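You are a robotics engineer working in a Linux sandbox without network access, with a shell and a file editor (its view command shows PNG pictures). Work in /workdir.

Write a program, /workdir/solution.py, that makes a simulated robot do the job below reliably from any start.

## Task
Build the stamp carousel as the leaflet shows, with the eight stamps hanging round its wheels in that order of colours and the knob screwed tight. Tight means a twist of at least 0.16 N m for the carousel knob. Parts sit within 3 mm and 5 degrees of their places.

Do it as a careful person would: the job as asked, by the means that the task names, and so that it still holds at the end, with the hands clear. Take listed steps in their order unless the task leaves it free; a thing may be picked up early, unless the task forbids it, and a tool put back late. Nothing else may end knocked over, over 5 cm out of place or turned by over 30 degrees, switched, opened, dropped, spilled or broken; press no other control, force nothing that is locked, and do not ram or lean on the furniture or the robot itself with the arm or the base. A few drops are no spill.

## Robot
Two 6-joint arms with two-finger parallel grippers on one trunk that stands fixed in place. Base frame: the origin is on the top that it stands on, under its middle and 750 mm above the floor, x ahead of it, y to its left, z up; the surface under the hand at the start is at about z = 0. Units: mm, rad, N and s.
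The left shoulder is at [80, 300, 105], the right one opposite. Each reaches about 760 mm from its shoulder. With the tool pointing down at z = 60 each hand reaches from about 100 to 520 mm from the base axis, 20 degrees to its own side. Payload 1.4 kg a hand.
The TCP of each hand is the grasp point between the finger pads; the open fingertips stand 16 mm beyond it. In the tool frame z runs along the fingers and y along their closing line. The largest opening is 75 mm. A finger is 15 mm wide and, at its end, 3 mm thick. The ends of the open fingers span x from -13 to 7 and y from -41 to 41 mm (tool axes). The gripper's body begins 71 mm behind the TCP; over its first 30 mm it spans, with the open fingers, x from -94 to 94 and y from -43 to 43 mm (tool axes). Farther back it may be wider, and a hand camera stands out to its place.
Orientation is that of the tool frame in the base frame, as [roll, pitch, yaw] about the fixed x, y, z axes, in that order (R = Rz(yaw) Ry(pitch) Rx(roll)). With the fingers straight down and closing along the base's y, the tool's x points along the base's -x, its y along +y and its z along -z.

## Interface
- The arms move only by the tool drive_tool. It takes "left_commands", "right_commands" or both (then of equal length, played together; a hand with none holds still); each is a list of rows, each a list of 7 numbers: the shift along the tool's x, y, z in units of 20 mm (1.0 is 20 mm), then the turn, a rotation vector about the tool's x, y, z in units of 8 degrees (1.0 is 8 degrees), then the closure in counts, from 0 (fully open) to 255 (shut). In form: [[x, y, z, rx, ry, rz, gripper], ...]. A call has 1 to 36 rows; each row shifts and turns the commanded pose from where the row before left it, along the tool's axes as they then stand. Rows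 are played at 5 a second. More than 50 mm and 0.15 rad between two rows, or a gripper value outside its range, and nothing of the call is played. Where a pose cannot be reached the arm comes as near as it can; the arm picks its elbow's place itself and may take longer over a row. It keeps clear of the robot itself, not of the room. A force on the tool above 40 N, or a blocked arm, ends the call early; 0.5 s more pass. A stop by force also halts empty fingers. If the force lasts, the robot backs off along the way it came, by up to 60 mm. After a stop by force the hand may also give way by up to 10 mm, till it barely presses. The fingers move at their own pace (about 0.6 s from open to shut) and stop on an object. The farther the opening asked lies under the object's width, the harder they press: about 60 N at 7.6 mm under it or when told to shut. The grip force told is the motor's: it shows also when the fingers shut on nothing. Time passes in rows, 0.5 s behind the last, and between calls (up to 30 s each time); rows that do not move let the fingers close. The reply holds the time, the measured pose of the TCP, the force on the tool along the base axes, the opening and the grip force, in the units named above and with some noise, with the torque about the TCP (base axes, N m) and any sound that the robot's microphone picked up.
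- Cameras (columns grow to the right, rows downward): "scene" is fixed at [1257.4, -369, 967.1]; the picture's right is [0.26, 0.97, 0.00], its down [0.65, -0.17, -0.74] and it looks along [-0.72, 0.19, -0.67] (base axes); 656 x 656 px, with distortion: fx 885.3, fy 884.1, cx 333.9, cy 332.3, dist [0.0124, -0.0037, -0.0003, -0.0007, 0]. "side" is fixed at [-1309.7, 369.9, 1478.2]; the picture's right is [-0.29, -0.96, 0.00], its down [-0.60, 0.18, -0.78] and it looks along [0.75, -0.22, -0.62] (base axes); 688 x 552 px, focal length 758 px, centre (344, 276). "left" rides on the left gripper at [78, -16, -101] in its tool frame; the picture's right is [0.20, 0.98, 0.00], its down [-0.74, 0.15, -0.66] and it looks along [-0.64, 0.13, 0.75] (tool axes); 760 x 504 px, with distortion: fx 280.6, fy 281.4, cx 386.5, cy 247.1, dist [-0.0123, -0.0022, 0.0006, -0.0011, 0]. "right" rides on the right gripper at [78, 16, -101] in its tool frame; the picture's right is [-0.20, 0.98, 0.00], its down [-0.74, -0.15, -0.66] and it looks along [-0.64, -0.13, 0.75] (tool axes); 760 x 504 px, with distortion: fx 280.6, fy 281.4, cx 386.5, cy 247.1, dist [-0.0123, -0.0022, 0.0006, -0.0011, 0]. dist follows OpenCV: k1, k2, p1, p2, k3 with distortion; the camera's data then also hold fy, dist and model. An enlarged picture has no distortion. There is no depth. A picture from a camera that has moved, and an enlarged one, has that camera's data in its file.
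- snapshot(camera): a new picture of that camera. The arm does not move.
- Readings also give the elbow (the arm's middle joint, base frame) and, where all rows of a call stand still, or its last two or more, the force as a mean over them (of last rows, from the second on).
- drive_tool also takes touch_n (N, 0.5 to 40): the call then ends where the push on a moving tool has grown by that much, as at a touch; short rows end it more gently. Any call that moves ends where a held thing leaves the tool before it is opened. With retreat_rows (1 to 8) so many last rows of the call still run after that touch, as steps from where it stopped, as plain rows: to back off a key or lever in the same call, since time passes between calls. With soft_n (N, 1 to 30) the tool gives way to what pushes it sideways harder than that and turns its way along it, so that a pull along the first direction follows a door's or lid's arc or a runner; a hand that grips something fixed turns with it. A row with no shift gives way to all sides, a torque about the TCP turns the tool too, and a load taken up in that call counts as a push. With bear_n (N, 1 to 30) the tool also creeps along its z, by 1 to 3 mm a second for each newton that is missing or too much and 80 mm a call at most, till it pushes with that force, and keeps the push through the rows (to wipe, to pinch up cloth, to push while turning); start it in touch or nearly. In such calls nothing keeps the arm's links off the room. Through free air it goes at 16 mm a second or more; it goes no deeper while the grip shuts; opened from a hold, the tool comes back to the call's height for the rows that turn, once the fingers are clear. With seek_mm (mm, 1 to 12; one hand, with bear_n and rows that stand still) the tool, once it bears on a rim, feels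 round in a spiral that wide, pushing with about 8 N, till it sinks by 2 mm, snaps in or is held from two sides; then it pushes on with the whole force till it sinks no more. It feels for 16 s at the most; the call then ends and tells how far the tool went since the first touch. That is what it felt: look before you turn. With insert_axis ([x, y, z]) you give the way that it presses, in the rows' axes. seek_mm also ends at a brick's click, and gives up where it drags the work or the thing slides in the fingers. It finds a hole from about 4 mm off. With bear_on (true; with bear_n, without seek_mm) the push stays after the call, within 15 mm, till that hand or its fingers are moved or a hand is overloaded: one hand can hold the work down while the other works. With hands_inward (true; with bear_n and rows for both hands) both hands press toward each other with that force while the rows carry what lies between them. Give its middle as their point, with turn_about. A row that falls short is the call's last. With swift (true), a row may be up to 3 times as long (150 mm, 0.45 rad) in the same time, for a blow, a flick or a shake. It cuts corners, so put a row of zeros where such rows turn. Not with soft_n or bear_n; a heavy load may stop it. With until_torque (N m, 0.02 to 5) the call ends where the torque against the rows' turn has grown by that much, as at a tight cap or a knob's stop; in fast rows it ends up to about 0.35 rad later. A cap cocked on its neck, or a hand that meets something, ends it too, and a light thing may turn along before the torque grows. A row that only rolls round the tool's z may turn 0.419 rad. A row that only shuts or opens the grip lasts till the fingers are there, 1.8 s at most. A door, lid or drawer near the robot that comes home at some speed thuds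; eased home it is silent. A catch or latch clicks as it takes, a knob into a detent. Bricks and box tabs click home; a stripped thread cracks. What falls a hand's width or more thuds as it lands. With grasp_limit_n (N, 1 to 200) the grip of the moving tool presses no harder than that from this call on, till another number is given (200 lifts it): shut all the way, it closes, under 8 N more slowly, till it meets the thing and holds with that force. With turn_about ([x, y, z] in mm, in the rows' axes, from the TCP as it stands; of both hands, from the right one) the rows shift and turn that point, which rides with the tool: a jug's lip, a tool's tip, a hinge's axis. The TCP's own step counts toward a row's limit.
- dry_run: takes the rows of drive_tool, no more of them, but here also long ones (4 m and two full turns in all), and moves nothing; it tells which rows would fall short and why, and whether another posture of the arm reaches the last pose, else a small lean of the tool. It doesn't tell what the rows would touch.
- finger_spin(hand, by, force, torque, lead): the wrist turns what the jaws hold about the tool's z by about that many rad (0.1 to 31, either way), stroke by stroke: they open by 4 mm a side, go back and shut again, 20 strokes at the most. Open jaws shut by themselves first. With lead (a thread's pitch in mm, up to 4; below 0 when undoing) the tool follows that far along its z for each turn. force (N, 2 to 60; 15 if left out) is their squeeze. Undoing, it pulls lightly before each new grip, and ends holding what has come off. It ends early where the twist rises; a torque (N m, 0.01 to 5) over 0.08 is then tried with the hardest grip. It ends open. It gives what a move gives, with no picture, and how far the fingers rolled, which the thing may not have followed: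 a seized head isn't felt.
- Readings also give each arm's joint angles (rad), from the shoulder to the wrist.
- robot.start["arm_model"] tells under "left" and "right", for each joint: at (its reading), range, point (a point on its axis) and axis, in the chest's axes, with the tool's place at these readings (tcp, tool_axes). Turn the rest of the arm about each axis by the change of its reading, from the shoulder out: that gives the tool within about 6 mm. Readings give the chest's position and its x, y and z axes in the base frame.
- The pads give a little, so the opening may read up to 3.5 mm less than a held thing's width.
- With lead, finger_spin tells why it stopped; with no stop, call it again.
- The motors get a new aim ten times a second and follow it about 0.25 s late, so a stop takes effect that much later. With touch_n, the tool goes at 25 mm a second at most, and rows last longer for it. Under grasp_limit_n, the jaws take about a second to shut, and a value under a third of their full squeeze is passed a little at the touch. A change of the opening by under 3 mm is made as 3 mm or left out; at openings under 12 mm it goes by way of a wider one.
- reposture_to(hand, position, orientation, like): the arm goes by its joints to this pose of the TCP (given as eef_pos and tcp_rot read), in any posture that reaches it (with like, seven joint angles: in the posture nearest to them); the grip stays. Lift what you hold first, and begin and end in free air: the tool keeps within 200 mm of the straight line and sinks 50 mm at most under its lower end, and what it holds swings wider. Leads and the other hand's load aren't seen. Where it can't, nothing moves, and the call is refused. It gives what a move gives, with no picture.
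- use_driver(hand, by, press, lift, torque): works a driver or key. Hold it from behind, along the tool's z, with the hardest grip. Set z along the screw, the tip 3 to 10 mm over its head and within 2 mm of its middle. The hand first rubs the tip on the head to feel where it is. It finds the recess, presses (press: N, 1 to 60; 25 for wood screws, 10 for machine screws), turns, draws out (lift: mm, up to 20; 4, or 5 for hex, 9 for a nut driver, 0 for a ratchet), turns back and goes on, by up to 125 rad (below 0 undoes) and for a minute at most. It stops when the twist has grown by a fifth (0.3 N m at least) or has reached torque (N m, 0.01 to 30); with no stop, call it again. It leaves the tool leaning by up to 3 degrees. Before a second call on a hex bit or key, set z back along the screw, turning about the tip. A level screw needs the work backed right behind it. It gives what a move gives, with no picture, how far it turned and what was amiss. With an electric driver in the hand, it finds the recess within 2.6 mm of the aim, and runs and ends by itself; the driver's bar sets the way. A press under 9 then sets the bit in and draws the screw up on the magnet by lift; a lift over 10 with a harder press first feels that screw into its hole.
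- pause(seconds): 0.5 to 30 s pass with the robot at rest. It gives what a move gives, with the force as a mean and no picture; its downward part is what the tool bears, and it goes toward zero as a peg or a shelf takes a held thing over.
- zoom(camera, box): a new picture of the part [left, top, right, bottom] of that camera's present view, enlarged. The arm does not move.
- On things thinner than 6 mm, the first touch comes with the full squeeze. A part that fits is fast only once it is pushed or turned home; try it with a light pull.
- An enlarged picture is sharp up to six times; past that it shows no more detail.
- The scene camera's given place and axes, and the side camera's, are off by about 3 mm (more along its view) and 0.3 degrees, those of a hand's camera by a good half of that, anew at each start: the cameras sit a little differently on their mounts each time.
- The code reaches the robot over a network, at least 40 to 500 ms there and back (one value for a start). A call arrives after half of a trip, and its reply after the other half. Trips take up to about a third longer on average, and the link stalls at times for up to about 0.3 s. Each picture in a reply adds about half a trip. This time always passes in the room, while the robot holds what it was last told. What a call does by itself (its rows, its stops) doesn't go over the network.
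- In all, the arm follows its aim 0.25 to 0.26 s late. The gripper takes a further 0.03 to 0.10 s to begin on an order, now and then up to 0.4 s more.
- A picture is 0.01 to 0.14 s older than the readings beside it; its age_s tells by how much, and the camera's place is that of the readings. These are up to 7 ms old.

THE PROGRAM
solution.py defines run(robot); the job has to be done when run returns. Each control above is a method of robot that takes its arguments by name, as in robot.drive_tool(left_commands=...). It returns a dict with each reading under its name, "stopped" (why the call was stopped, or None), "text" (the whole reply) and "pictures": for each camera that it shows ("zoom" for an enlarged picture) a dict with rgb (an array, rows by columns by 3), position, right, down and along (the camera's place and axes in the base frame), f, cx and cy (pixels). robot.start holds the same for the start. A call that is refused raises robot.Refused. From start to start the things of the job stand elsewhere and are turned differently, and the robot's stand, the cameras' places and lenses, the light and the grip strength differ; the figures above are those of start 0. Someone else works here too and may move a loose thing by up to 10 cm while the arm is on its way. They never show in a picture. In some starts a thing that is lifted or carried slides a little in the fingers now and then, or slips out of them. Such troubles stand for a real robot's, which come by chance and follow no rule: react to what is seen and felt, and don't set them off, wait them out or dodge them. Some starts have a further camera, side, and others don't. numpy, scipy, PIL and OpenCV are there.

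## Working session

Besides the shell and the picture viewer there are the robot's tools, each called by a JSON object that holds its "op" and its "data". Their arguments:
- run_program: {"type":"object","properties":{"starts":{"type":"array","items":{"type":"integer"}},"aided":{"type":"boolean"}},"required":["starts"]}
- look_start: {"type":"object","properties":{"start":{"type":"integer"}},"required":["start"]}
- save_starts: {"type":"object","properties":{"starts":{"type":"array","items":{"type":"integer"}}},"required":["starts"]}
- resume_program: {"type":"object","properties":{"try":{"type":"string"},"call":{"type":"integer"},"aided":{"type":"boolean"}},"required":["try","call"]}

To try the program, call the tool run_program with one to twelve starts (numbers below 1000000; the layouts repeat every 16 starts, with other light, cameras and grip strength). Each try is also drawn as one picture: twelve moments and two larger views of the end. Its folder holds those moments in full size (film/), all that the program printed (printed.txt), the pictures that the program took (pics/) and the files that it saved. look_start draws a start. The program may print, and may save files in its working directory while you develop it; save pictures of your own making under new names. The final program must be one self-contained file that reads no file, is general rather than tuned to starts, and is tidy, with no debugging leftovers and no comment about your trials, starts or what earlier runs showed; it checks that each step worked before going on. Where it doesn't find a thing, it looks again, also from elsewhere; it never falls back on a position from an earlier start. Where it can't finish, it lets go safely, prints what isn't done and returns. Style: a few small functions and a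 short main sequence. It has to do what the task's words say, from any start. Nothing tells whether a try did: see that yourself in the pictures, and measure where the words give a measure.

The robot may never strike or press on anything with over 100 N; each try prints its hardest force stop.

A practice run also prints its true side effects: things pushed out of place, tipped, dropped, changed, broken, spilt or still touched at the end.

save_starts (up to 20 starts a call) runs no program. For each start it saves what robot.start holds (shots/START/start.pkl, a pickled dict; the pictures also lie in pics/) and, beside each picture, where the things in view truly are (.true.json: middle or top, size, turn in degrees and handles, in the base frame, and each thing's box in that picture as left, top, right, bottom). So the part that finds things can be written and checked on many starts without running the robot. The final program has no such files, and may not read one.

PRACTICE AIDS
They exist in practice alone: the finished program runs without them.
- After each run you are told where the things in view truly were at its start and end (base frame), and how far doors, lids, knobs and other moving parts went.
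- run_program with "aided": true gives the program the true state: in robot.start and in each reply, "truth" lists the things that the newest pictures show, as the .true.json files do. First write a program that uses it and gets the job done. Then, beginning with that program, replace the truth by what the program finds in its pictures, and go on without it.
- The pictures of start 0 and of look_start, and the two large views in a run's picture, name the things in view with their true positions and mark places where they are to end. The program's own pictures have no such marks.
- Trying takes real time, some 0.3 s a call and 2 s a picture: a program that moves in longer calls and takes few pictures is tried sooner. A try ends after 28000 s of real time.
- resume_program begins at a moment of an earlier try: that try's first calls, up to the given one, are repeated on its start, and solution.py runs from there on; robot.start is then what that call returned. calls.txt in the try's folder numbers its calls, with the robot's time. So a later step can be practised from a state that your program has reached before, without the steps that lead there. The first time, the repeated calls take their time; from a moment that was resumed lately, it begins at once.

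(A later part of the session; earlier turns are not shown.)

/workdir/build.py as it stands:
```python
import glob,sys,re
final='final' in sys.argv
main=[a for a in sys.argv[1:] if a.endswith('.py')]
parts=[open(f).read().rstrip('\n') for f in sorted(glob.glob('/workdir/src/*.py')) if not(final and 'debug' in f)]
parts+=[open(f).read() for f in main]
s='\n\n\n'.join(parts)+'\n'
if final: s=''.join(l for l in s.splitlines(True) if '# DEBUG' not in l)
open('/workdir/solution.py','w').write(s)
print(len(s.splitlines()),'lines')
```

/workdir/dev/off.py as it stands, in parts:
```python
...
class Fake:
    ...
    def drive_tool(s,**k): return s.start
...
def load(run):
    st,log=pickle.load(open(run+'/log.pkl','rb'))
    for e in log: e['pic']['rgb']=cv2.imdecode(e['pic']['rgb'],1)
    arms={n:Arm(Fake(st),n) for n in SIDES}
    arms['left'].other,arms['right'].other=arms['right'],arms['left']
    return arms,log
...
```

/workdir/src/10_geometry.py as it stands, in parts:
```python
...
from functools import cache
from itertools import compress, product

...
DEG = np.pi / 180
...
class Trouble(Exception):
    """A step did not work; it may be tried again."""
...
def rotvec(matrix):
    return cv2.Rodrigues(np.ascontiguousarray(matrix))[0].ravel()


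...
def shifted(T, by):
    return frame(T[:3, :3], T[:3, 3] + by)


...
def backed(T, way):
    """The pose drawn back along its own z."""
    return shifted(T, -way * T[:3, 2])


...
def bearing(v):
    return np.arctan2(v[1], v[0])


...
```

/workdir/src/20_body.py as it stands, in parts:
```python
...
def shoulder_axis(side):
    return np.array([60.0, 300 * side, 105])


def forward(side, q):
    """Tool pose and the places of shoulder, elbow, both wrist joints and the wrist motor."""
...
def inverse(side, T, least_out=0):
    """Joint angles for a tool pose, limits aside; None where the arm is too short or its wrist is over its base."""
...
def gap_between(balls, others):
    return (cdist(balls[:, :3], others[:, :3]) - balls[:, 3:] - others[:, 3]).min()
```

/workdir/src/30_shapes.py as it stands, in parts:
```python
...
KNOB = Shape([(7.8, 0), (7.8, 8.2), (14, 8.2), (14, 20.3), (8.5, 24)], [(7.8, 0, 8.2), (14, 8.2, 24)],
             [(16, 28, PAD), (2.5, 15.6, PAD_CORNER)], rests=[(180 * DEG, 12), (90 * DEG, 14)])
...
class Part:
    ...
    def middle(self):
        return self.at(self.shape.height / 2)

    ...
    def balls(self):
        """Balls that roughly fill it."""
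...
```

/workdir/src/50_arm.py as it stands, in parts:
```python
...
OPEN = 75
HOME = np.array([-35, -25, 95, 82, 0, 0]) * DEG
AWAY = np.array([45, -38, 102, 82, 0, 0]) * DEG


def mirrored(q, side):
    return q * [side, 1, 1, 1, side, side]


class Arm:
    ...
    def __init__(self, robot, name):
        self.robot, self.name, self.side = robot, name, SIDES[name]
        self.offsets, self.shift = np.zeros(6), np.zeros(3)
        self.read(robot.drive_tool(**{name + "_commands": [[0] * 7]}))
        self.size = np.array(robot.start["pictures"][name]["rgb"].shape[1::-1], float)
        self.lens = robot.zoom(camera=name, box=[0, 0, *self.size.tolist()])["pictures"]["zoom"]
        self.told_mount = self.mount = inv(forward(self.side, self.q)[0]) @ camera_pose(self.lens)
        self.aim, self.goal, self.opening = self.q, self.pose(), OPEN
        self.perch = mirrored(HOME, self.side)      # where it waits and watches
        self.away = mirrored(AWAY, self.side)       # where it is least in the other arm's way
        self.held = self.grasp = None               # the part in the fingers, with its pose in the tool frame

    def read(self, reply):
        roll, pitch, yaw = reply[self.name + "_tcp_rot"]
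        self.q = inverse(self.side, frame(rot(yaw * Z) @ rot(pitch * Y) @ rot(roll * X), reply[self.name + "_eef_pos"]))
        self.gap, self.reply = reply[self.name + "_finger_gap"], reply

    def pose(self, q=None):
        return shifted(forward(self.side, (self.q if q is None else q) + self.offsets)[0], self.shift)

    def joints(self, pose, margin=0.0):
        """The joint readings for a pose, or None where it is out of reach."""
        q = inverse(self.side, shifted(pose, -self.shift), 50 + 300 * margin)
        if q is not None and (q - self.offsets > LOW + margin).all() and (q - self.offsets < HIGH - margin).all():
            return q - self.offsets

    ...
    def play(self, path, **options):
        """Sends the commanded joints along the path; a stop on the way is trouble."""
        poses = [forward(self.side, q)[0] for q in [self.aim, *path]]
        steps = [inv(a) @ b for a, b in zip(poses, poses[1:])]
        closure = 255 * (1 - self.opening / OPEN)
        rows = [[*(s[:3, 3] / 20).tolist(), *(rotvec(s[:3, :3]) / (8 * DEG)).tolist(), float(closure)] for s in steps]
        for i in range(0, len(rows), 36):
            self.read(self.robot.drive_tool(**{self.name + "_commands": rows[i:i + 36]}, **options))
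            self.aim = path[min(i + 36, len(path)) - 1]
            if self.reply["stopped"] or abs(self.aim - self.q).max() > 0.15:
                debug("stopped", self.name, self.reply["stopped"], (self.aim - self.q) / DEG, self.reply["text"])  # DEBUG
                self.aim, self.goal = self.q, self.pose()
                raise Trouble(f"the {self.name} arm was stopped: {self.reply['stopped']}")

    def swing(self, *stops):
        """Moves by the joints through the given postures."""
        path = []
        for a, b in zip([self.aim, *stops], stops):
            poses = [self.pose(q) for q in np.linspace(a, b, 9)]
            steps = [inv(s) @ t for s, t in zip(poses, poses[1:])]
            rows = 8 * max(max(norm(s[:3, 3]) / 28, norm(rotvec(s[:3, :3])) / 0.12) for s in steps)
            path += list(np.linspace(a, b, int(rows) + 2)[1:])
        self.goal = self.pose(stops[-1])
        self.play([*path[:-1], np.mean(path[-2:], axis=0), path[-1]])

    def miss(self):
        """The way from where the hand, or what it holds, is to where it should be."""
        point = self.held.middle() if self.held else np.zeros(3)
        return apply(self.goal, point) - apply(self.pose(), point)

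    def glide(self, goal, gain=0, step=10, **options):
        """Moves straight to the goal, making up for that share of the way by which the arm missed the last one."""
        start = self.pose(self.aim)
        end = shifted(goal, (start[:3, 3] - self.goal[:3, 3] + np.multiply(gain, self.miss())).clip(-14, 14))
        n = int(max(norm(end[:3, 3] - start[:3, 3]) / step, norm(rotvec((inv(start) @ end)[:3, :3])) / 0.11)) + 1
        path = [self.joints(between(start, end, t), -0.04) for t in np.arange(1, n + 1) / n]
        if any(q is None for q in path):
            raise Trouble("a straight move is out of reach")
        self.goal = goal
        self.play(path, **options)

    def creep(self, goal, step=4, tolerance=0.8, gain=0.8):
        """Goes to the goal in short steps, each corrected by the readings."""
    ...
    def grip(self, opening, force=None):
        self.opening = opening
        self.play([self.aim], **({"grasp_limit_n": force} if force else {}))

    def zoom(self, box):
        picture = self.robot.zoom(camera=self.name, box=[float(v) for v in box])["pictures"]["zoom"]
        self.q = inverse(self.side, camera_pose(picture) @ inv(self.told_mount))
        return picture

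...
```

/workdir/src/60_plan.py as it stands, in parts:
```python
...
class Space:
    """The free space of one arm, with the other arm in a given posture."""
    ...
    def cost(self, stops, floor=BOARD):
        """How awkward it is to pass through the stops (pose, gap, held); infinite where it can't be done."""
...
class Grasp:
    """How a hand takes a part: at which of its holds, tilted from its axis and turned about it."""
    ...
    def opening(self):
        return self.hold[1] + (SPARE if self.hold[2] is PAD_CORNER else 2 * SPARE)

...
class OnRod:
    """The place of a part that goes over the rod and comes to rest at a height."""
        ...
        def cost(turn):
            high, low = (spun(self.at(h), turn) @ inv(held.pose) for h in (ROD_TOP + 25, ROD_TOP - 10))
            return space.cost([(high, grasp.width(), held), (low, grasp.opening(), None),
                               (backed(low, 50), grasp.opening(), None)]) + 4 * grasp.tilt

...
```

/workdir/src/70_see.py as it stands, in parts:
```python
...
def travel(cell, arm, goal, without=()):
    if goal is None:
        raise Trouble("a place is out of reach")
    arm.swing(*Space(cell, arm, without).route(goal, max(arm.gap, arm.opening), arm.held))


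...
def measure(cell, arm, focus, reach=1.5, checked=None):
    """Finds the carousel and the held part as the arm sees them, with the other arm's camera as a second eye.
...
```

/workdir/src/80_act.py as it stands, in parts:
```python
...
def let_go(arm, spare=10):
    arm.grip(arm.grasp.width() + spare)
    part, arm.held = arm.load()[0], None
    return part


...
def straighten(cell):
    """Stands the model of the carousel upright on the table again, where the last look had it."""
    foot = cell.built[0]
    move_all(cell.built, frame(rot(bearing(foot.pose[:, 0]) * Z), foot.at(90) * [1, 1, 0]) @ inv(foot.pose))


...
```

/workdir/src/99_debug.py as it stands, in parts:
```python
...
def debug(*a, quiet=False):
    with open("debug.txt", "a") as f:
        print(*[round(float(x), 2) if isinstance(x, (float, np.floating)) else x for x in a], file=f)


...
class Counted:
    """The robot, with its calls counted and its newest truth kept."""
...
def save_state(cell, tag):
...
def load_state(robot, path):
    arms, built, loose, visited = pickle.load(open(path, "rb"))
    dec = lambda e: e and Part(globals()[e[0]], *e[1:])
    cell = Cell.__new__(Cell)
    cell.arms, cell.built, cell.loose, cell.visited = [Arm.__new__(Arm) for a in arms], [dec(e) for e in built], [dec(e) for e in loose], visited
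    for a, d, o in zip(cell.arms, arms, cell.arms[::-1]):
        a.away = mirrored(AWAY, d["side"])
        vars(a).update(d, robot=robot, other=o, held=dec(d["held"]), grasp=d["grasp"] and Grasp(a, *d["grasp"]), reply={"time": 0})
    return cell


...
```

```bash
cd /workdir
grep "^measure" runs/027_start4/debug.txt | cut -c37-200 | tail -15
python3 - <<'E'
import re
p='/workdir/src/50_arm.py'; s=open(p).read()
s=s.replace('''AWAY = np.array([45, -38, 102, 82, 0, 0]) * DEG
''','''AWAY = np.array([45, -38, 102, 82, 0, 0]) * DEG
FRICTION = np.array([0.2, 0.55, 0.35, 0.3, 0.3, 0.3]) * DEG     # by at least this much a moving joint trails its command
''')
s=s.replace('''        self.aim, self.goal, self.opening = self.q, self.pose(), OPEN
''','''        self.aim, self.lead, self.goal, self.opening = self.q, np.zeros(6), self.pose(), OPEN
''')
s=s.replace('''        """Sends the commanded joints along the path; a stop on the way is trouble."""
        poses = [forward(self.side, q)[0] for q in [self.aim, *path]]
''','''        """Sends the joints along the path, each command leading by the joint's friction; a stop on the way is trouble."""
        poses = [forward(self.side, self.aim + self.lead)[0]]
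        for before, q in zip([self.aim, *path], path):
            self.lead = np.clip(self.lead + 3 * (q - before), -FRICTION, FRICTION)
            poses.append(forward(self.side, q + self.lead)[0])
''')
s=s.replace('''                self.aim, self.goal = self.q, self.pose()
                raise''','''                self.aim, self.lead, self.goal = self.q, np.zeros(6), self.pose()
                raise''')
s=s.replace("norm(rotvec(s[:3, :3])) / 0.12)","norm(rotvec(s[:3, :3])) / 0.1)").replace("[:3, :3])) / 0.11)) + 1","[:3, :3])) / 0.1)) + 1")
open(p,'w').write(s)
p='/workdir/src/99_debug.py'; s=open(p).read()
s=s.replace('''        a.away = mirrored(AWAY, d["side"])
''','''        a.lead = np.zeros(6)
''')
open(p,'w').write(s)
E
cat > dev/k6.py <<'E'
def knob_truth(robot):
    return " ".join(f"{t['name'].split()[1]}{t['foot_top_z']}{t['centre'][:2]}t{t.get('tilt')}y{t['yaw']:.0f}" for t in robot.last["truth"] if t["name"] in ("carousel foot", "carousel knob"))


def run(robot):
    robot = Counted(robot, 918)
    cell = load_state(robot, "/workdir/runs/027_start4/state_t30.pkl")
    arm = [a for a in cell.arms if a.held][0]
    place = OnRod(cell, 172)
    knob = let_go(arm, 12)
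    height = 178.7
    knob.pose = place.at(height)
    cell.built.append(knob)
    hi, lo = 105 * DEG, 25 * DEG
    debug(bearing((inv(place.at(0)) @ arm.pose())[:, 2]) / DEG)

    def at(turn, down=0):
        return shifted(Grasp(arm, KNOB.holds[0], 40 * DEG, turn).pose(knob), -down * Z)

    now = bearing((inv(place.at(0)) @ arm.pose())[:, 2])
    lo, hi = now - 5 * DEG, now + 75 * DEG
    for k in range(12):
        for t in np.linspace(lo, hi, 5)[1:]:
            arm.glide(at(t), 0.6)
            debug("  back", t / DEG, arm.miss())
        arm.creep(at(hi), tolerance=1)
        measure(cell, arm, knob.middle(), 1.5, knob)
        arm.grip(0, 12)
        robot.zoom(camera=arm.name, box=[0, 0, 760, 504])
        debug("shut", k, arm.gap, knob_truth(robot))
        for t in np.linspace(hi, lo, 7)[1:]:
            arm.glide(at(t, 1), np.array([0.6, 0.6, 0.3]))
            debug("  step", t / DEG, arm.miss(), arm.reply["right_ft_force"], arm.reply["right_ft_torque"])
        robot.zoom(camera=arm.name, box=[0, 0, 760, 504])
        debug("stroke", k, knob_truth(robot))
        arm.grip(40)
        save_state(cell, f"s{k}")
E
python3 build.py dev/k6.py
```

```text
[ 0.1  0.2  0.  -1.6  0.8 -0.1] [-0.04] [0.02] [-0.3 -0.1 -0.1 -0.   0.  -0. ] [ 1.5  1.9 -3.8  0.4  1.  -0.3]
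[ 0.1  0.3  0.1 -1.3  0.8 -0.1] [0.18] [0.18] [-0.2  0.2  0.3  0.   0.   0. ] [ 1.7  1.7 -4.   0.4  1.  -0.5]
[ 0.1  0.   0.1 -0.8  0.8 -0.2] [-0.02] [-0.07] [0.  0.3 0.1 0.1 0.  0. ] [ 1.6  1.4 -4.1  0.3  0.9 -0.4]
[ 0.1  0.1  0.1 -1.   1.3 -0.3] [0.03] [0.06] [-0.4 -0.1  0.1 -0.1  0.  -0. ] [ 2.1  1.5 -4.2  0.4  0.9 -0.5]
[ 0.   0.2  0.1 -0.7  1.  -0.2] [-0.12] [-0.12] [-0.   0.1  0.2 -0.  -0.  -0. ] [ 2.   1.4 -4.3  0.4  0.9 -0.4]
[ 0.1 -0.1  0.1 -0.6  0.9 -0.2] [-0.01] [-0.04] [ 0.2 -0.   0.1 -0.  -0.  -0. ] [ 1.7  1.5 -4.4  0.4  0.9 -0.4]
[ 0.2  0.   0.1 -0.4  0.9 -0.2] [-0.14] [-0.13] [ 0.1 -0.3 -0.2 -0.  -0.  -0. ] [ 1.6  1.7 -4.3  0.4  0.9 -0.3]
[ 0.2  0.1  0.1 -0.6  1.  -0.2] [0.03] [0.07] [-0.4  0.5  0.1 -0.   0.  -0. ] [ 1.9  1.2 -4.4  0.4  0.9 -0.4]
[ 0.  -0.1  0.  -0.   0.5 -0.1] [-0.24] [-0.22] [-0.1 -0.1  0.  -0.1  0.1 -0. ] [ 1.9  1.3 -4.4  0.5  0.8 -0.2]
[ 0.2  0.   0.  -0.2  0.5 -0.1] [-0.11] [-0.09] [-0.3 -0.   0.   0.   0.1 -0. ] [ 2.2  1.3 -4.4  0.5  0.7 -0.2]
[ 0.1  0.2  0.1 -0.5  0.4  0. ] [-0.05] [-0.08] [-0.3  0.6  0.1 -0.2 -0.1 -0. ] [ 1.8  1.3 -4.2  0.5  0.6 -0.2]
[-0.1  0.1  0.2 -0.2  0.2  0. ] [-0.41] [-0.4] [-0.1 -0.4  0.1  0.   0.  -0. ] [ 2.1  1.4 -4.5  0.6  0.7  0.1]
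[-0.2  0.  -0.   0.2  0.1 -0.1] [-0.18] [-0.24] [-0.7  0.4 -0.  -0.1 -0.  -0. ] [ 2.4  1.6 -4.2  0.5  0.6  0.1]
[ 0.1  0.  -0.   0.1  0.  -0. ] [-0.04] [0.] [ 0.2  0.4 -0.  -0.1 -0.   0. ] [ 2.2  1.5 -4.2  0.5  0.7  0.1]
[-0.1 -0.1  0.1  0.3 -0.  -0.1] [0.07] [0.04] [-0.2  0.1 -0.  -0.1  0.   0. ] [ 2.1  1.6 -4.1  0.5  0.6  0.1]
1674 lines
```

{"op": "resume_program", "data": {"try": "027_start4", "call": 918, "aided": true}}

```text
start 4: the program crashed; ended at 1047 s after 8 calls; force stops 0; side effects: none; picture: runs/028_start4/film.png
truly, at the start (base frame, mm): carousel foot middle [271.0, 133.0, 91.0], turned -177.0 degrees; spacer tube middle [254.0, 459.0, 28.0], turned 148.0 degrees; large stamp wheel middle [421.0, 320.0, 19.0], turned 7.0 degrees; urgent stamp middle [284.0, -68.0, 43.0], turned -93.0 degrees; shipped stamp middle [186.0, 279.0, 43.0], turned 16.0 degrees; checked stamp middle [215.0, -129.0, 43.0], turned -93.0 degrees; draft stamp middle [265.0, 256.0, 43.0], turned 72.0 degrees; void stamp middle [315.0, 291.0, 43.0], turned 85.0 degrees; spacer tube middle [246.0, -196.0, 36.0], turned -93.0 degrees; small stamp wheel middle [415.0, -69.0, 19.0], turned -6.0 degrees; filed stamp middle [219.0, 331.0, 43.0], turned -101.0 degrees; received stamp middle [219.0, -64.0, 43.0], turned -93.0 degrees; export stamp middle [430.0, -213.0, 43.0], turned -25.0 degrees; carousel knob middle [373.0, -274.0, 12.0], turned 74.0 degrees; left stamp board middle [315.0, 325.0, 12.0], turned -90.0 degrees; ballpoint pen middle [271.0, -320.0, 4.0], turned -172.0 degrees
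truly, at the end (base frame, mm): carousel foot middle [270.0, 133.0, 91.0], turned -177.0 degrees; spacer tube middle [270.0, 134.0, 123.0], turned 84.0 degrees; large stamp wheel middle [270.0, 134.0, 84.0], turned -13.0 degrees; urgent stamp middle [249.0, 182.0, 65.0], turned -101.0 degrees; shipped stamp middle [218.0, 129.0, 65.0], turned -7.0 degrees; checked stamp middle [258.0, 82.0, 65.0], turned -47.0 degrees; draft stamp middle [315.0, 107.0, 65.0], turned 61.0 degrees; void stamp middle [309.0, 168.0, 65.0], turned -5.0 degrees; small stamp wheel middle [270.0, 134.0, 161.0], turned 2.0 degrees; filed stamp middle [302.0, 153.0, 142.0], turned -156.0 degrees; received stamp middle [236.0, 152.0, 142.0], turned -71.0 degrees; export stamp middle [271.0, 94.0, 142.0], turned 35.0 degrees; carousel knob middle [270.0, 133.0, 191.0], turned 105.0 degrees; left stamp board middle [315.0, 325.0, 12.0], turned -90.0 degrees; right stamp board middle [325.0, -135.0, 12.0], turned -93.0 degrees; stamp carousel leaflet middle [610.0, 90.0, 133.0], turned -90.0 degrees
Traceback (most recent call last):
  File "solution.py", line 1662, in run
    arm.creep(at(hi), tolerance=1)
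    ~~~~~~~~~^^^^^^^^^^^^^^^^^^^^^
  File "solution.py", line 828, in creep
    self.glide(between(start, goal, min(1, i / n)), gain)
    ~~~~~~~~~~^^^^^^^^^^^^^^^^^^^^^^^^^^^^^^^^^^^^^^^^^^^
  File "solution.py", line 821, in glide
    self.play(path, **options)
    ~~~~~~~~~^^^^^^^^^^^^^^^^^
  File "solution.py", line 794, in play
    raise Trouble(f"the {self.name} arm was stopped: {self.reply['stopped']}")
<run_path>.Trouble: the right arm was stopped: None
```

```bash
cd /workdir && grep -v "truth\|^measure" runs/028_start4/debug.txt | head -32 | cut -c1-200; grep "CHECK\|^stroke\|SOUND" runs/028_start4/debug.txt | paste - - | cut -c1-200;  tail -1 runs/028_start4/debug.txt
```

```text
31.36
  back 46.36 [ 1.46 -3.27  2.18]
  back 66.36 [ 1.93 -3.4   6.24]
  back 86.36 [ 1.85 -5.22  1.62]
  back 106.36 [ 4.93 -5.11 -2.14]
stopped right None [ 1.07 -5.15  8.96 -7.42  3.65  7.  ] time: 1046.7
left_eef_pos: [164.1, 217.8, 256.5]
left_tcp_rot: [-3.14, 0.632, 2.456]
left_ft_force: [0.4, -0.1, -0.5]
left_ft_torque: [-0.02, 0.03, 0.02]
left_finger_gap: 33.7
left_gripper_force: 0.1
left_joint angles: [0.653, -0.73, 0.0, 1.777, 1.463, 1.55, -0.026]
left_elbow: [-64.2, 395.0, 302.0]
right_eef_pos: [270.1, 128.9, 202.1]
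right_tcp_rot: [3.123, 0.691, -1.18]
right_ft_force: [-0.1, -0.6, 0.4]
right_ft_torque: [-0.02, -0.03, 0.01]
right_finger_gap: 40.0
right_gripper_force: 0.1
right_joint angles: [0.986, 0.644, 0.0, 0.717, 1.361, 1.002, -0.859]
right_elbow: [159.0, -151.0, 316.0]
right joints allow a turn about the tool's z of: [2.967, -1.047]
chest position: [-0.0, 0.1, 105.1]
chest axes: [[1.0, 0.0, 0.0], [0.0, 1.0, 0.0], [0.0, 0.0, 1.0]]
chest axes: [[1.0, 0.0, 0.0], [0.0, 1.0, 0.0], [0.0, 0.0, 1.0]]
```

```bash
cd /workdir/dev && cat > t14.py <<'E'
from off import *
for t in (60,48,45,42,39,36,33,30):
    arms=pickle.load(open(f'../runs/027_start4/state_t{t}.pkl','rb'))[0]; a=arms[1]
    print(t,a['q']/DEG,(a['aim']-a['q'])/DEG)
E
python3 t14.py; python3 -c "
import pickle
st=pickle.load(open('/workdir/shots/4/start.pkl','rb'))
for j in st['arm_model']['right']['joints'] if 'joints' in st['arm_model']['right'] else st['arm_model']['right'].items(): print(j)
" | cut -c1-250
```

```text
60 [66.16 14.24 81.49 37.92  7.13  2.42] [ 1.33 -0.47  0.99  0.25 -0.94  0.05]
48 [69.94 13.45 84.39 34.58 20.14 11.05] [ 1.57  0.06  0.56 -0.26 -0.9  -0.13]
45 [70.88 13.9  83.98 35.02 23.47 13.63] [ 1.54  0.71 -0.45  0.39 -1.17 -0.31]
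42 [71.8  14.8  82.83 36.12 26.58 15.87] [ 1.49  0.59 -0.24  0.16 -1.29 -0.03]
39 [72.53 15.62 81.69 37.46 29.46 18.52] [ 1.7   1.06 -0.71 -0.   -1.05  0.09]
36 [73.37 17.24 79.21 40.18 32.55 21.76] [ 1.55  0.82 -0.17 -0.93 -1.46 -0.2 ]
33 [73.38 17.44 78.87 40.43 32.55 21.74] [ 2.28  2.3  -2.42  1.5   1.28  2.76]
30 [73.42 17.51 78.78 40.54 32.61 21.77] [ 2.81  4.12 -5.26  4.4   3.67  5.89]
('at', [0.00838, 0.46042, 0.0, 1.28404, 1.42925, 1.56364, 0.0103])
('range', [[-2.58309, 3.01942], [-1.53589, 2.05949], [0.0, 0.0], [0.03491, 3.05433], [-1.53589, 1.53589], [0.03491, 3.10669], [-2.05949, 2.05949]])
('point', [[60.0, -300.0, -40.9], [80.0, -299.8, 0.0], [80.0, -299.8, 0.0], [197.3, -298.8, 236.5], [449.0, -296.7, 253.3], [486.1, -296.4, 178.1], [445.5, -296.5, 144.1]])
('axis', [[0.0, 0.0, 1.0], [-0.0084, 1.0, 0.0], [0.0, 0.0, 0.0], [-0.0084, 1.0, 0.0], [-0.0084, 1.0, 0.0], [-0.9995, -0.0084, 0.0321], [-0.0322, 0.0069, -0.9995]])
('slides', [False, False, False, False, False, False, False])
('tcp', [397.3, -295.5, 14.6])
('tool_axes', [[-0.9995, 0.0019, 0.0322], [0.0021, 1.0, 0.0068], [-0.0322, 0.0069, -0.9995]])
```

```bash
cd /workdir && grep "state t3[69]" runs/027_start4/debug.txt; cat > dev/k7.py <<'E'
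def run(robot):
    robot = Counted(robot, 918)
    cell = load_state(robot, "/workdir/runs/027_start4/state_t30.pkl")
    arm = [a for a in cell.arms if a.held][0]
    print("gap", gap_between(arm.balls(arm.q, arm.gap), arm.other.balls(arm.other.q, arm.other.gap)))
    d = cdist(arm.balls(arm.q, arm.gap)[:, :3], arm.other.balls(arm.other.q, arm.other.gap)[:, :3]) - arm.balls(arm.q, arm.gap)[:, 3:] - arm.other.balls(arm.other.q, arm.other.gap)[:, 3]
    print(np.unravel_index(d.argmin(), d.shape), d.shape)
    let_go(arm, 12)
    R = arm.pose()[:3, :3]
    rows = [[0, 0, 0, *(R.T @ Z * -0.4).tolist(), 119.0]] * 3
    print(robot.dry_run(right_commands=rows)["text"])
    r = robot.drive_tool(right_commands=rows)
    print([l for l in r["text"].splitlines() if not l.startswith(("left_", "right_", "chest"))], r.keys())
    r = robot.drive_tool(right_commands=[[0, 0, 0, 0, 0, 0, 119.0]])
    print([l for l in r["text"].splitlines() if not l.startswith(("left_", "right_", "chest"))], r["right_joint angles"])
E
python3 build.py dev/k7.py
```

```text
=== state t39 call 903 time 0 1024.2 real 305
=== state t36 call 908 time 0 1028.3 real 319
1652 lines
```

{"op": "resume_program", "data": {"try": "027_start4", "call": 918, "aided": true}}

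```text
start 4: the program ran to its end; ended at 1040 s after 4 calls; force stops 0; side effects: sc knob is still touched; picture: runs/029_start4/film.png
truly, at the start (base frame, mm): carousel foot middle [271.0, 133.0, 91.0], turned -177.0 degrees; spacer tube middle [254.0, 459.0, 28.0], turned 148.0 degrees; large stamp wheel middle [421.0, 320.0, 19.0], turned 7.0 degrees; urgent stamp middle [284.0, -68.0, 43.0], turned -93.0 degrees; shipped stamp middle [186.0, 279.0, 43.0], turned 16.0 degrees; checked stamp middle [215.0, -129.0, 43.0], turned -93.0 degrees; draft stamp middle [265.0, 256.0, 43.0], turned 72.0 degrees; void stamp middle [315.0, 291.0, 43.0], turned 85.0 degrees; spacer tube middle [246.0, -196.0, 36.0], turned -93.0 degrees; small stamp wheel middle [415.0, -69.0, 19.0], turned -6.0 degrees; filed stamp middle [219.0, 331.0, 43.0], turned -101.0 degrees; received stamp middle [219.0, -64.0, 43.0], turned -93.0 degrees; export stamp middle [430.0, -213.0, 43.0], turned -25.0 degrees; carousel knob middle [373.0, -274.0, 12.0], turned 74.0 degrees; left stamp board middle [315.0, 325.0, 12.0], turned -90.0 degrees; ballpoint pen middle [271.0, -320.0, 4.0], turned -172.0 degrees
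truly, at the end (base frame, mm): carousel foot middle [270.0, 133.0, 91.0], turned -177.0 degrees; spacer tube middle [270.0, 134.0, 123.0], turned 84.0 degrees; large stamp wheel middle [270.0, 134.0, 84.0], turned -13.0 degrees; urgent stamp middle [250.0, 182.0, 65.0], turned -101.0 degrees; shipped stamp middle [218.0, 129.0, 65.0], turned -7.0 degrees; checked stamp middle [259.0, 82.0, 65.0], turned -47.0 degrees; draft stamp middle [315.0, 107.0, 65.0], turned 61.0 degrees; void stamp middle [309.0, 168.0, 65.0], turned -5.0 degrees; small stamp wheel middle [270.0, 134.0, 161.0], turned 2.0 degrees; filed stamp middle [302.0, 153.0, 142.0], turned -156.0 degrees; received stamp middle [236.0, 151.0, 142.0], turned -71.0 degrees; export stamp middle [271.0, 94.0, 142.0], turned 35.0 degrees; carousel knob middle [270.0, 133.0, 191.0], turned 100.0 degrees; left stamp board middle [315.0, 325.0, 12.0], turned -90.0 degrees; right stamp board middle [325.0, -135.0, 12.0], turned -93.0 degrees; stamp carousel leaflet middle [610.0, 90.0, 133.0], turned -90.0 degrees
gap -4.69816348747684
(np.int64(136), np.int64(88)) (137, 137)
right hand would fall short: row 1, 2, 3 (row 1: the arm would meet the other arm; short by 0.0 mm and 0.052 rad; no clear posture reaches the last pose from here; it does with the tool turned by [0.0, 0.227, 0.122] rad about the base axes)
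['time: 1039.0', 'right hand out of reach, approached as far as the arm can: row 1 (row 1: the arm would meet the other arm; short by 1.0 mm and 0.052 rad)', "right joints allow a turn about the tool's z of: [1.571, 0.0]"] dict_keys(['stopped', 'text', 'time', 'left_eef_pos', 'left_tcp_rot', 'left_ft_force', 'left_ft_torque', 'left_finger_gap', 'left_gripper_force', 'left_joint angles', 'left_elbow', 'right_eef_pos', 'right_tcp_rot', 'right_ft_force', 'right_ft_torque', 'right_finger_gap', 'right_gripper_force', 'right_joint angles', 'right_elbow', 'right hand out of reach, approached as far as the arm can', "right joints allow a turn about the tool's z of", 'chest position', 'chest axes', 'truth', 'pictures'])
['time: 1039.9', "right joints allow a turn about the tool's z of: [1.571, 0.0]"] [1.293, 0.305, 0.0, 1.375, 0.705, 2.145, 0.377]
```

```bash
cd /workdir && python3 - <<'E'
p='/workdir/src/50_arm.py'; s=open(p).read()
old=s[s.index('            if self.reply["stopped"] or abs'):s.index('    def swing')]
new='''            stopped = self.reply["stopped"] or abs(self.aim - self.q).max() > 0.15
            if stopped or "out of reach" in self.reply["text"]:
                debug("stopped", self.name, (self.aim - self.q) / DEG, [l for l in self.reply["text"].splitlines() if not l.startswith(("left_", "right_", "chest"))])  # DEBUG
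                self.aim, self.lead = self.q, np.zeros(6)
                if stopped or i + 36 < len(rows):
                    self.goal = self.pose()
                    raise Trouble(f"the {self.name} arm was stopped: {self.reply['stopped'] or 'it fell short'}")

'''
s=s.replace(old,new); open(p,'w').write(s)
E
cat > src/85_knob.py <<'E'
# ---------------------------------------------------------------- the knob

def widest_stroke(cell, knob):
    """The grasps, 5 degrees apart, along the widest clockwise stroke that an arm can make round the knob."""
    strokes = []
    for arm, tilt in product(cell.arms, np.arange(25, 51, 5) * DEG):
        space = Space(cell, arm, [knob, cell.built[0]], (arm.other.perch, OPEN))
        grasps = [Grasp(arm, KNOB.holds[0], tilt, bearing(knob.at(0) - shoulder_axis(arm.side)) - bearing(knob.pose[:, 0]) - turn)
                  for turn in np.arange(-90, 91, 5) * DEG]
        for free, run in groupby(grasps, lambda g: space.cost([(g.pose(knob), g.opening(), None)]) < 30):
            strokes += [list(run)] if free else []
    return max(strokes, key=lambda run: len(run) - 15 * run[0].tilt)
E
sed -i 's/from itertools import compress, product/from itertools import compress, groupby, product/' src/10_geometry.py
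cat > dev/k6.py <<'E'
def knob_truth(robot):
    return " ".join(f"{t['name'].split()[1]}{t['foot_top_z']}{t['centre'][:2]}t{t.get('tilt')}y{t['yaw']:.0f}" for t in robot.last["truth"] if t["name"] in ("carousel foot", "carousel knob", "small stamp wheel"))


def run(robot):
    robot = Counted(robot, 918)
    cell = load_state(robot, "/workdir/runs/027_start4/state_t30.pkl")
    arm = [a for a in cell.arms if a.held][0]
    arm.aim = arm.q
    arm.goal = arm.pose()
    place = OnRod(cell, 172)
    knob = let_go(arm, 12)
    knob.pose = place.at(178.7)
    cell.built.append(knob)
    arm.glide(backed(arm.goal, 50))
    travel(cell, arm, arm.perch)
    straighten(cell)
    stroke = widest_stroke(cell, knob)
    arm = stroke[0].arm
    debug("stroke", arm.name, stroke[0].tilt / DEG, len(stroke))
    arm.opening = stroke[0].opening()
    mid = stroke[len(stroke) // 2]
    travel(cell, arm, arm.joints(backed(mid.pose(knob), 50)))
    measure(cell, arm, knob.middle(), 4)
    arm.creep(mid.pose(knob), step=10, tolerance=1.5)
    save_state(cell, "ready")
    for k in range(14):
        for g in stroke[::-1][len(stroke) // 2 if k == 0 else 0::6]:
            arm.glide(g.pose(knob), 0.6)
            debug("  back", g.turn / DEG, arm.miss())
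        arm.creep(stroke[0].pose(knob), tolerance=1)
        measure(cell, arm, knob.middle(), 1.5, knob)
        arm.grip(0, 12)
        robot.zoom(camera=arm.name, box=[0, 0, 760, 504])
        debug("shut", k, arm.gap, knob_truth(robot))
        for g in stroke[3::3]:
            arm.glide(shifted(g.pose(knob), -Z), np.array([0.6, 0.6, 0.3]))
            debug("  step", g.turn / DEG, arm.miss(), arm.reply[arm.name + "_ft_force"], arm.reply[arm.name + "_ft_torque"])
        robot.zoom(camera=arm.name, box=[0, 0, 760, 504])
        debug("stroke", k, knob_truth(robot))
        arm.grip(42)
        knob.pose = backed(knob.pose, 0.3)
        save_state(cell, f"s{k}")
E
python3 build.py dev/k6.py
```

```text
1697 lines
```

{"op": "resume_program", "data": {"try": "027_start4", "call": 918, "aided": true}}

```text
start 4: the program ran to its end; ended at 1396 s after 290 calls; force stops 0; side effects: none; picture: runs/030_start4/film.png
truly, at the start (base frame, mm): carousel foot middle [271.0, 133.0, 91.0], turned -177.0 degrees; spacer tube middle [254.0, 459.0, 28.0], turned 148.0 degrees; large stamp wheel middle [421.0, 320.0, 19.0], turned 7.0 degrees; urgent stamp middle [284.0, -68.0, 43.0], turned -93.0 degrees; shipped stamp middle [186.0, 279.0, 43.0], turned 16.0 degrees; checked stamp middle [215.0, -129.0, 43.0], turned -93.0 degrees; draft stamp middle [265.0, 256.0, 43.0], turned 72.0 degrees; void stamp middle [315.0, 291.0, 43.0], turned 85.0 degrees; spacer tube middle [246.0, -196.0, 36.0], turned -93.0 degrees; small stamp wheel middle [415.0, -69.0, 19.0], turned -6.0 degrees; filed stamp middle [219.0, 331.0, 43.0], turned -101.0 degrees; received stamp middle [219.0, -64.0, 43.0], turned -93.0 degrees; export stamp middle [430.0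, -213.0, 43.0], turned -25.0 degrees; carousel knob middle [373.0, -274.0, 12.0], turned 74.0 degrees; left stamp board middle [315.0, 325.0, 12.0], turned -90.0 degrees; ballpoint pen middle [271.0, -320.0, 4.0], turned -172.0 degrees
truly, at the end (base frame, mm): carousel foot middle [270.0, 133.0, 91.0], turned -177.0 degrees; spacer tube middle [270.0, 133.0, 123.0], turned 84.0 degrees; large stamp wheel middle [270.0, 134.0, 84.0], turned -13.0 degrees; urgent stamp middle [250.0, 182.0, 65.0], turned -101.0 degrees; shipped stamp middle [218.0, 129.0, 65.0], turned -6.0 degrees; checked stamp middle [258.0, 81.0, 65.0], turned -47.0 degrees; draft stamp middle [315.0, 106.0, 65.0], turned 62.0 degrees; void stamp middle [309.0, 167.0, 65.0], turned -5.0 degrees; spacer tube middle [270.0, 133.0, 46.0], turned 24.0 degrees; small stamp wheel middle [269.0, 134.0, 161.0], turned 1.0 degrees; filed stamp middle [302.0, 153.0, 142.0], turned -160.0 degrees; received stamp middle [236.0, 151.0, 142.0], turned -71.0 degrees; export stamp middle [270.0, 94.0, 142.0], turned 35.0 degrees; carousel knob middle [270.0, 133.0, 186.0], turned -131.0 degrees; left stamp board middle [315.0, 325.0, 12.0], turned -90.0 degrees; right stamp board middle [325.0, -135.0, 12.0], turned -93.0 degrees
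```

```bash
cd /workdir && grep -v "truth\|^measure" runs/030_start4/debug.txt | sed -n '1,6p;24,42p' | cut -c1-200; grep "CHECK\|^stroke [0-9]\|SOUND" runs/030_start4/debug.txt | paste - - | cut -c1-220;  tail -1 runs/030_start4/debug.txt
```

```text
route right 1 38.52
stroke left 25.0 26
route left 1 53.64
  crept 5 5 [-0.54  0.53  0.49]
=== state ready call 929 time 1051.4 1042.9 real 21
  back -33.56 [-1.7  -1.26  1.41]
  back -38.56 [-0.19 -0.97 -0.08]
  back -8.56 [-1.28 -0.27  1.92]
  back 21.44 [ 0.3  -0.26  0.54]
  crept 1 1 [-0.41 -0.14  0.32]
   CHECK 0.92 0.87 [ 0.11 -0.51 -0.16] [-0.61  0.94 -0.  ]
shut 1 27.2 foot[0.0, 182.0][270.0, 133.0]t0y-177 stamp[150.0, 172.0][270.0, 134.0]t0y2 knob[178.0, 202.0][270.0, 133.0]t0y-25
  step 11.44 [-0.82 -0.81 -0.92] [1.2, -1.6, 0.9] [0.02, 0.05, 0.03]
  step -3.56 [-0.16  0.45 -0.99] [1.1, -0.9, -0.2] [-0.04, 0.03, 0.03]
  step -18.56 [-0.43  0.2  -1.18] [1.2, -0.3, -0.5] [-0.17, 0.13, 0.04]
  step -33.56 [-0.19  0.48 -1.16] [1.3, 0.5, 0.6] [-0.15, 0.1, 0.03]
  step -48.56 [-0.5   0.23 -0.78] [0.3, 1.4, -0.6] [0.02, -0.04, 0.07]
  step -63.56 [ 0.14  1.15 -0.78] [-0.7, 0.6, 0.5] [-0.04, -0.1, 0.05]
  step -78.56 [-0.13  0.34 -0.7 ] [-0.2, -1.4, 0.1] [0.04, 0.16, 0.02]
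  step -93.56 [ 0.49  1.04 -0.55] [-2.3, 0.4, 0.2] [-0.06, -0.1, 0.05]
stroke 1 foot[0.0, 182.0][270.0, 133.0]t0y-177 stamp[150.0, 172.0][270.0, 134.0]t0y2 knob[178.0, 202.0][270.0, 133.0]t0y-145
=== state s1 call 967 time 1097.0 1042.9 real 112
  back -98.56 [ 2.29 -1.26  3.67]
  back -68.56 [ 0.7  -0.3  -2.19]
  back -38.56 [ 0.39  0.32 -0.63]
   CHECK 0.9 0.84 [ 0.13 -0.49 -0.13] [-0.57  0.99 -0.  ]	stroke 0 foot[0.0, 182.0][270.0, 133.0]t0y-177 stamp[150.0, 172.0][270.0, 134.0]t0y2 knob[178.0, 202.0][270.0, 133.0]t0y-25
   CHECK 0.92 0.87 [ 0.11 -0.51 -0.16] [-0.61  0.94 -0.  ]	stroke 1 foot[0.0, 182.0][270.0, 133.0]t0y-177 stamp[150.0, 172.0][270.0, 134.0]t0y2 knob[178.0, 202.0][270.0, 133.0]t0y-145
   CHECK 0.9 0.78 [ 0.07 -0.53 -0.17] [-0.58  1.11 -0.  ]	stroke 2 foot[0.0, 182.0][270.0, 133.0]t0y-177 stamp[150.0, 172.0][270.0, 134.0]t0y2 knob[178.0, 201.0][270.0, 133.0]t0y97
   CHECK 0.93 0.78 [ 0.26 -0.37 -0.32] [-0.5  1.2 -0. ]	stroke 3 foot[0.0, 182.0][270.0, 133.0]t0y-177 stamp[150.0, 172.0][270.0, 134.0]t0y2 knob[177.0, 201.0][270.0, 133.0]t0y-24
   CHECK 0.92 0.82 [ 0.19 -0.44 -0.32] [-0.57  1.1  -0.  ]	stroke 4 foot[0.0, 182.0][270.0, 133.0]t0y-177 stamp[150.0, 172.0][270.0, 134.0]t0y2 knob[177.0, 201.0][270.0, 133.0]t0y-144
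   CHECK 0.95 0.8 [ 0.19 -0.4  -0.39] [-0.56  1.18 -0.  ]	stroke 5 foot[0.0, 182.0][270.0, 133.0]t0y-177 stamp[150.0, 172.0][270.0, 134.0]t0y2 knob[177.0, 200.0][270.0, 133.0]t0y100
   CHECK 0.94 0.84 [ 0.14 -0.45 -0.37] [-0.48  1.01 -0.  ]	stroke 6 foot[0.0, 182.0][270.0, 133.0]t0y-177 stamp[150.0, 172.0][270.0, 134.0]t0y2 knob[176.0, 200.0][270.0, 133.0]t0y-21
   CHECK 0.91 0.86 [ 0.19 -0.43 -0.43] [-0.52  1.   -0.  ]	stroke 7 foot[0.0, 182.0][270.0, 133.0]t0y-177 stamp[150.0, 172.0][270.0, 134.0]t0y2 knob[176.0, 200.0][270.0, 133.0]t0y-141
   CHECK 0.94 0.82 [ 0.2  -0.4  -0.46] [-0.52  1.02 -0.  ]	stroke 8 foot[0.0, 182.0][270.0, 133.0]t0y-177 stamp[150.0, 172.0][269.0, 134.0]t0y2 knob[176.0, 199.0][270.0, 133.0]t0y103
   CHECK 0.91 0.76 [ 0.05 -0.49 -0.42] [-0.63  1.16 -0.  ]	stroke 9 foot[0.0, 182.0][270.0, 133.0]t0y-177 stamp[150.0, 172.0][269.0, 134.0]t0y2 knob[175.0, 199.0][270.0, 133.0]t0y-18
   CHECK 0.9 0.84 [ 0.01 -0.54 -0.45] [-0.61  1.12 -0.  ]	stroke 10 foot[0.0, 182.0][270.0, 133.0]t0y-177 stamp[150.0, 172.0][269.0, 134.0]t0y1 knob[175.0, 199.0][270.0, 133.0]t0y-137
   CHECK 0.93 0.84 [ 0.   -0.53 -0.48] [-0.67  1.04 -0.  ]	stroke 11 foot[0.0, 182.0][270.0, 133.0]t0y-177 stamp[150.0, 172.0][269.0, 134.0]t0y1 knob[175.0, 198.0][270.0, 133.0]t0y107
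   CHECK 0.94 0.82 [ 0.07 -0.48 -0.5 ] [-0.65  0.84 -0.  ]	stroke 12 foot[0.0, 182.0][270.0, 133.0]t0y-177 stamp[150.0, 172.0][269.0, 134.0]t0y1 knob[174.0, 198.0][270.0, 133.0]t0y-13
   CHECK 0.94 0.85 [ 0.12 -0.43 -0.59] [-0.52  0.98 -0.  ]	stroke 13 foot[0.0, 182.0][270.0, 133.0]t0y-177 stamp[150.0, 172.0][269.0, 134.0]t0y1 knob[174.0, 198.0][270.0, 133.0]t0y-131
=== state s13 call 1208 time 1395.9 1042.9 real 665
```

```bash
cd /workdir && cat > dev/k8.py <<'E'
def knob_truth(robot):
    return " ".join(f"{t['name'].split()[1]}{t['foot_top_z']}{t['centre'][:2]}t{t.get('tilt')}y{t['yaw']:.0f}" for t in robot.last["truth"] if t["name"] in ("carousel foot", "carousel knob", "small stamp wheel"))


def run(robot):
    robot = Counted(robot, 1208)
    cell = load_state(robot, "/workdir/runs/030_start4/state_s13.pkl")
    knob = cell.built[-1]
    stroke = widest_stroke(cell, knob)
    arm = stroke[0].arm
    for k in range(9):
        for g in stroke[::-1][::6]:
            arm.glide(g.pose(knob), 0.6)
        arm.creep(stroke[0].pose(knob), tolerance=1)
        arm.grip(0, 12)
        for g in stroke[3::3]:
            arm.glide(shifted(g.pose(knob), -Z), np.array([0.6, 0.6, 0.3]))
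            if k > 4:
                robot.zoom(camera=arm.name, box=[0, 0, 760, 504])
                debug("  step", g.turn / DEG, arm.miss(), rotvec((arm.goal @ inv(arm.pose()))[:3, :3])[2] / DEG, arm.reply[arm.name + "_ft_torque"], knob_truth(robot))
        robot.zoom(camera=arm.name, box=[0, 0, 760, 504])
        debug("stroke", k, knob_truth(robot))
        arm.grip(42)
        knob.pose = backed(knob.pose, 0.3)
        save_state(cell, f"s{k}")
E
python3 build.py dev/k8.py
```

```text
1679 lines
```

{"op": "resume_program", "data": {"try": "030_start4", "call": 1208, "aided": true}}

```text
start 4: the program ran to its end; ended at 1612 s after 185 calls; force stops 0; side effects: none; picture: runs/031_start4/film.png
truly, at the start (base frame, mm): carousel foot middle [271.0, 133.0, 91.0], turned -177.0 degrees; spacer tube middle [254.0, 459.0, 28.0], turned 148.0 degrees; large stamp wheel middle [421.0, 320.0, 19.0], turned 7.0 degrees; urgent stamp middle [284.0, -68.0, 43.0], turned -93.0 degrees; shipped stamp middle [186.0, 279.0, 43.0], turned 16.0 degrees; checked stamp middle [215.0, -129.0, 43.0], turned -93.0 degrees; draft stamp middle [265.0, 256.0, 43.0], turned 72.0 degrees; void stamp middle [315.0, 291.0, 43.0], turned 85.0 degrees; spacer tube middle [246.0, -196.0, 36.0], turned -93.0 degrees; small stamp wheel middle [415.0, -69.0, 19.0], turned -6.0 degrees; filed stamp middle [219.0, 331.0, 43.0], turned -101.0 degrees; received stamp middle [219.0, -64.0, 43.0], turned -93.0 degrees; export stamp middle [430.0, -213.0, 43.0], turned -25.0 degrees; carousel knob middle [373.0, -274.0, 12.0], turned 74.0 degrees; left stamp board middle [315.0, 325.0, 12.0], turned -90.0 degrees; ballpoint pen middle [271.0, -320.0, 4.0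], turned -172.0 degrees
truly, at the end (base frame, mm): carousel foot middle [270.0, 133.0, 91.0], turned -178.0 degrees; spacer tube middle [270.0, 133.0, 123.0], turned 84.0 degrees; large stamp wheel middle [270.0, 134.0, 84.0], turned -13.0 degrees; urgent stamp middle [250.0, 182.0, 65.0], turned -101.0 degrees; shipped stamp middle [218.0, 129.0, 65.0], turned -7.0 degrees; checked stamp middle [258.0, 81.0, 65.0], turned -47.0 degrees; draft stamp middle [314.0, 106.0, 65.0], turned 61.0 degrees; void stamp middle [310.0, 167.0, 65.0], turned -5.0 degrees; spacer tube middle [270.0, 133.0, 46.0], turned 24.0 degrees; small stamp wheel middle [269.0, 134.0, 161.0], turned 1.0 degrees; filed stamp middle [302.0, 153.0, 142.0], turned -160.0 degrees; received stamp middle [236.0, 152.0, 142.0], turned -71.0 degrees; export stamp middle [270.0, 94.0, 142.0], turned 35.0 degrees; carousel knob middle [270.0, 133.0, 185.0], turned 152.0 degrees; left stamp board middle [315.0, 325.0, 12.0], turned -90.0 degrees; right stamp board middle [325.0, -135.0, 12.0], turned -93.0 degrees
```

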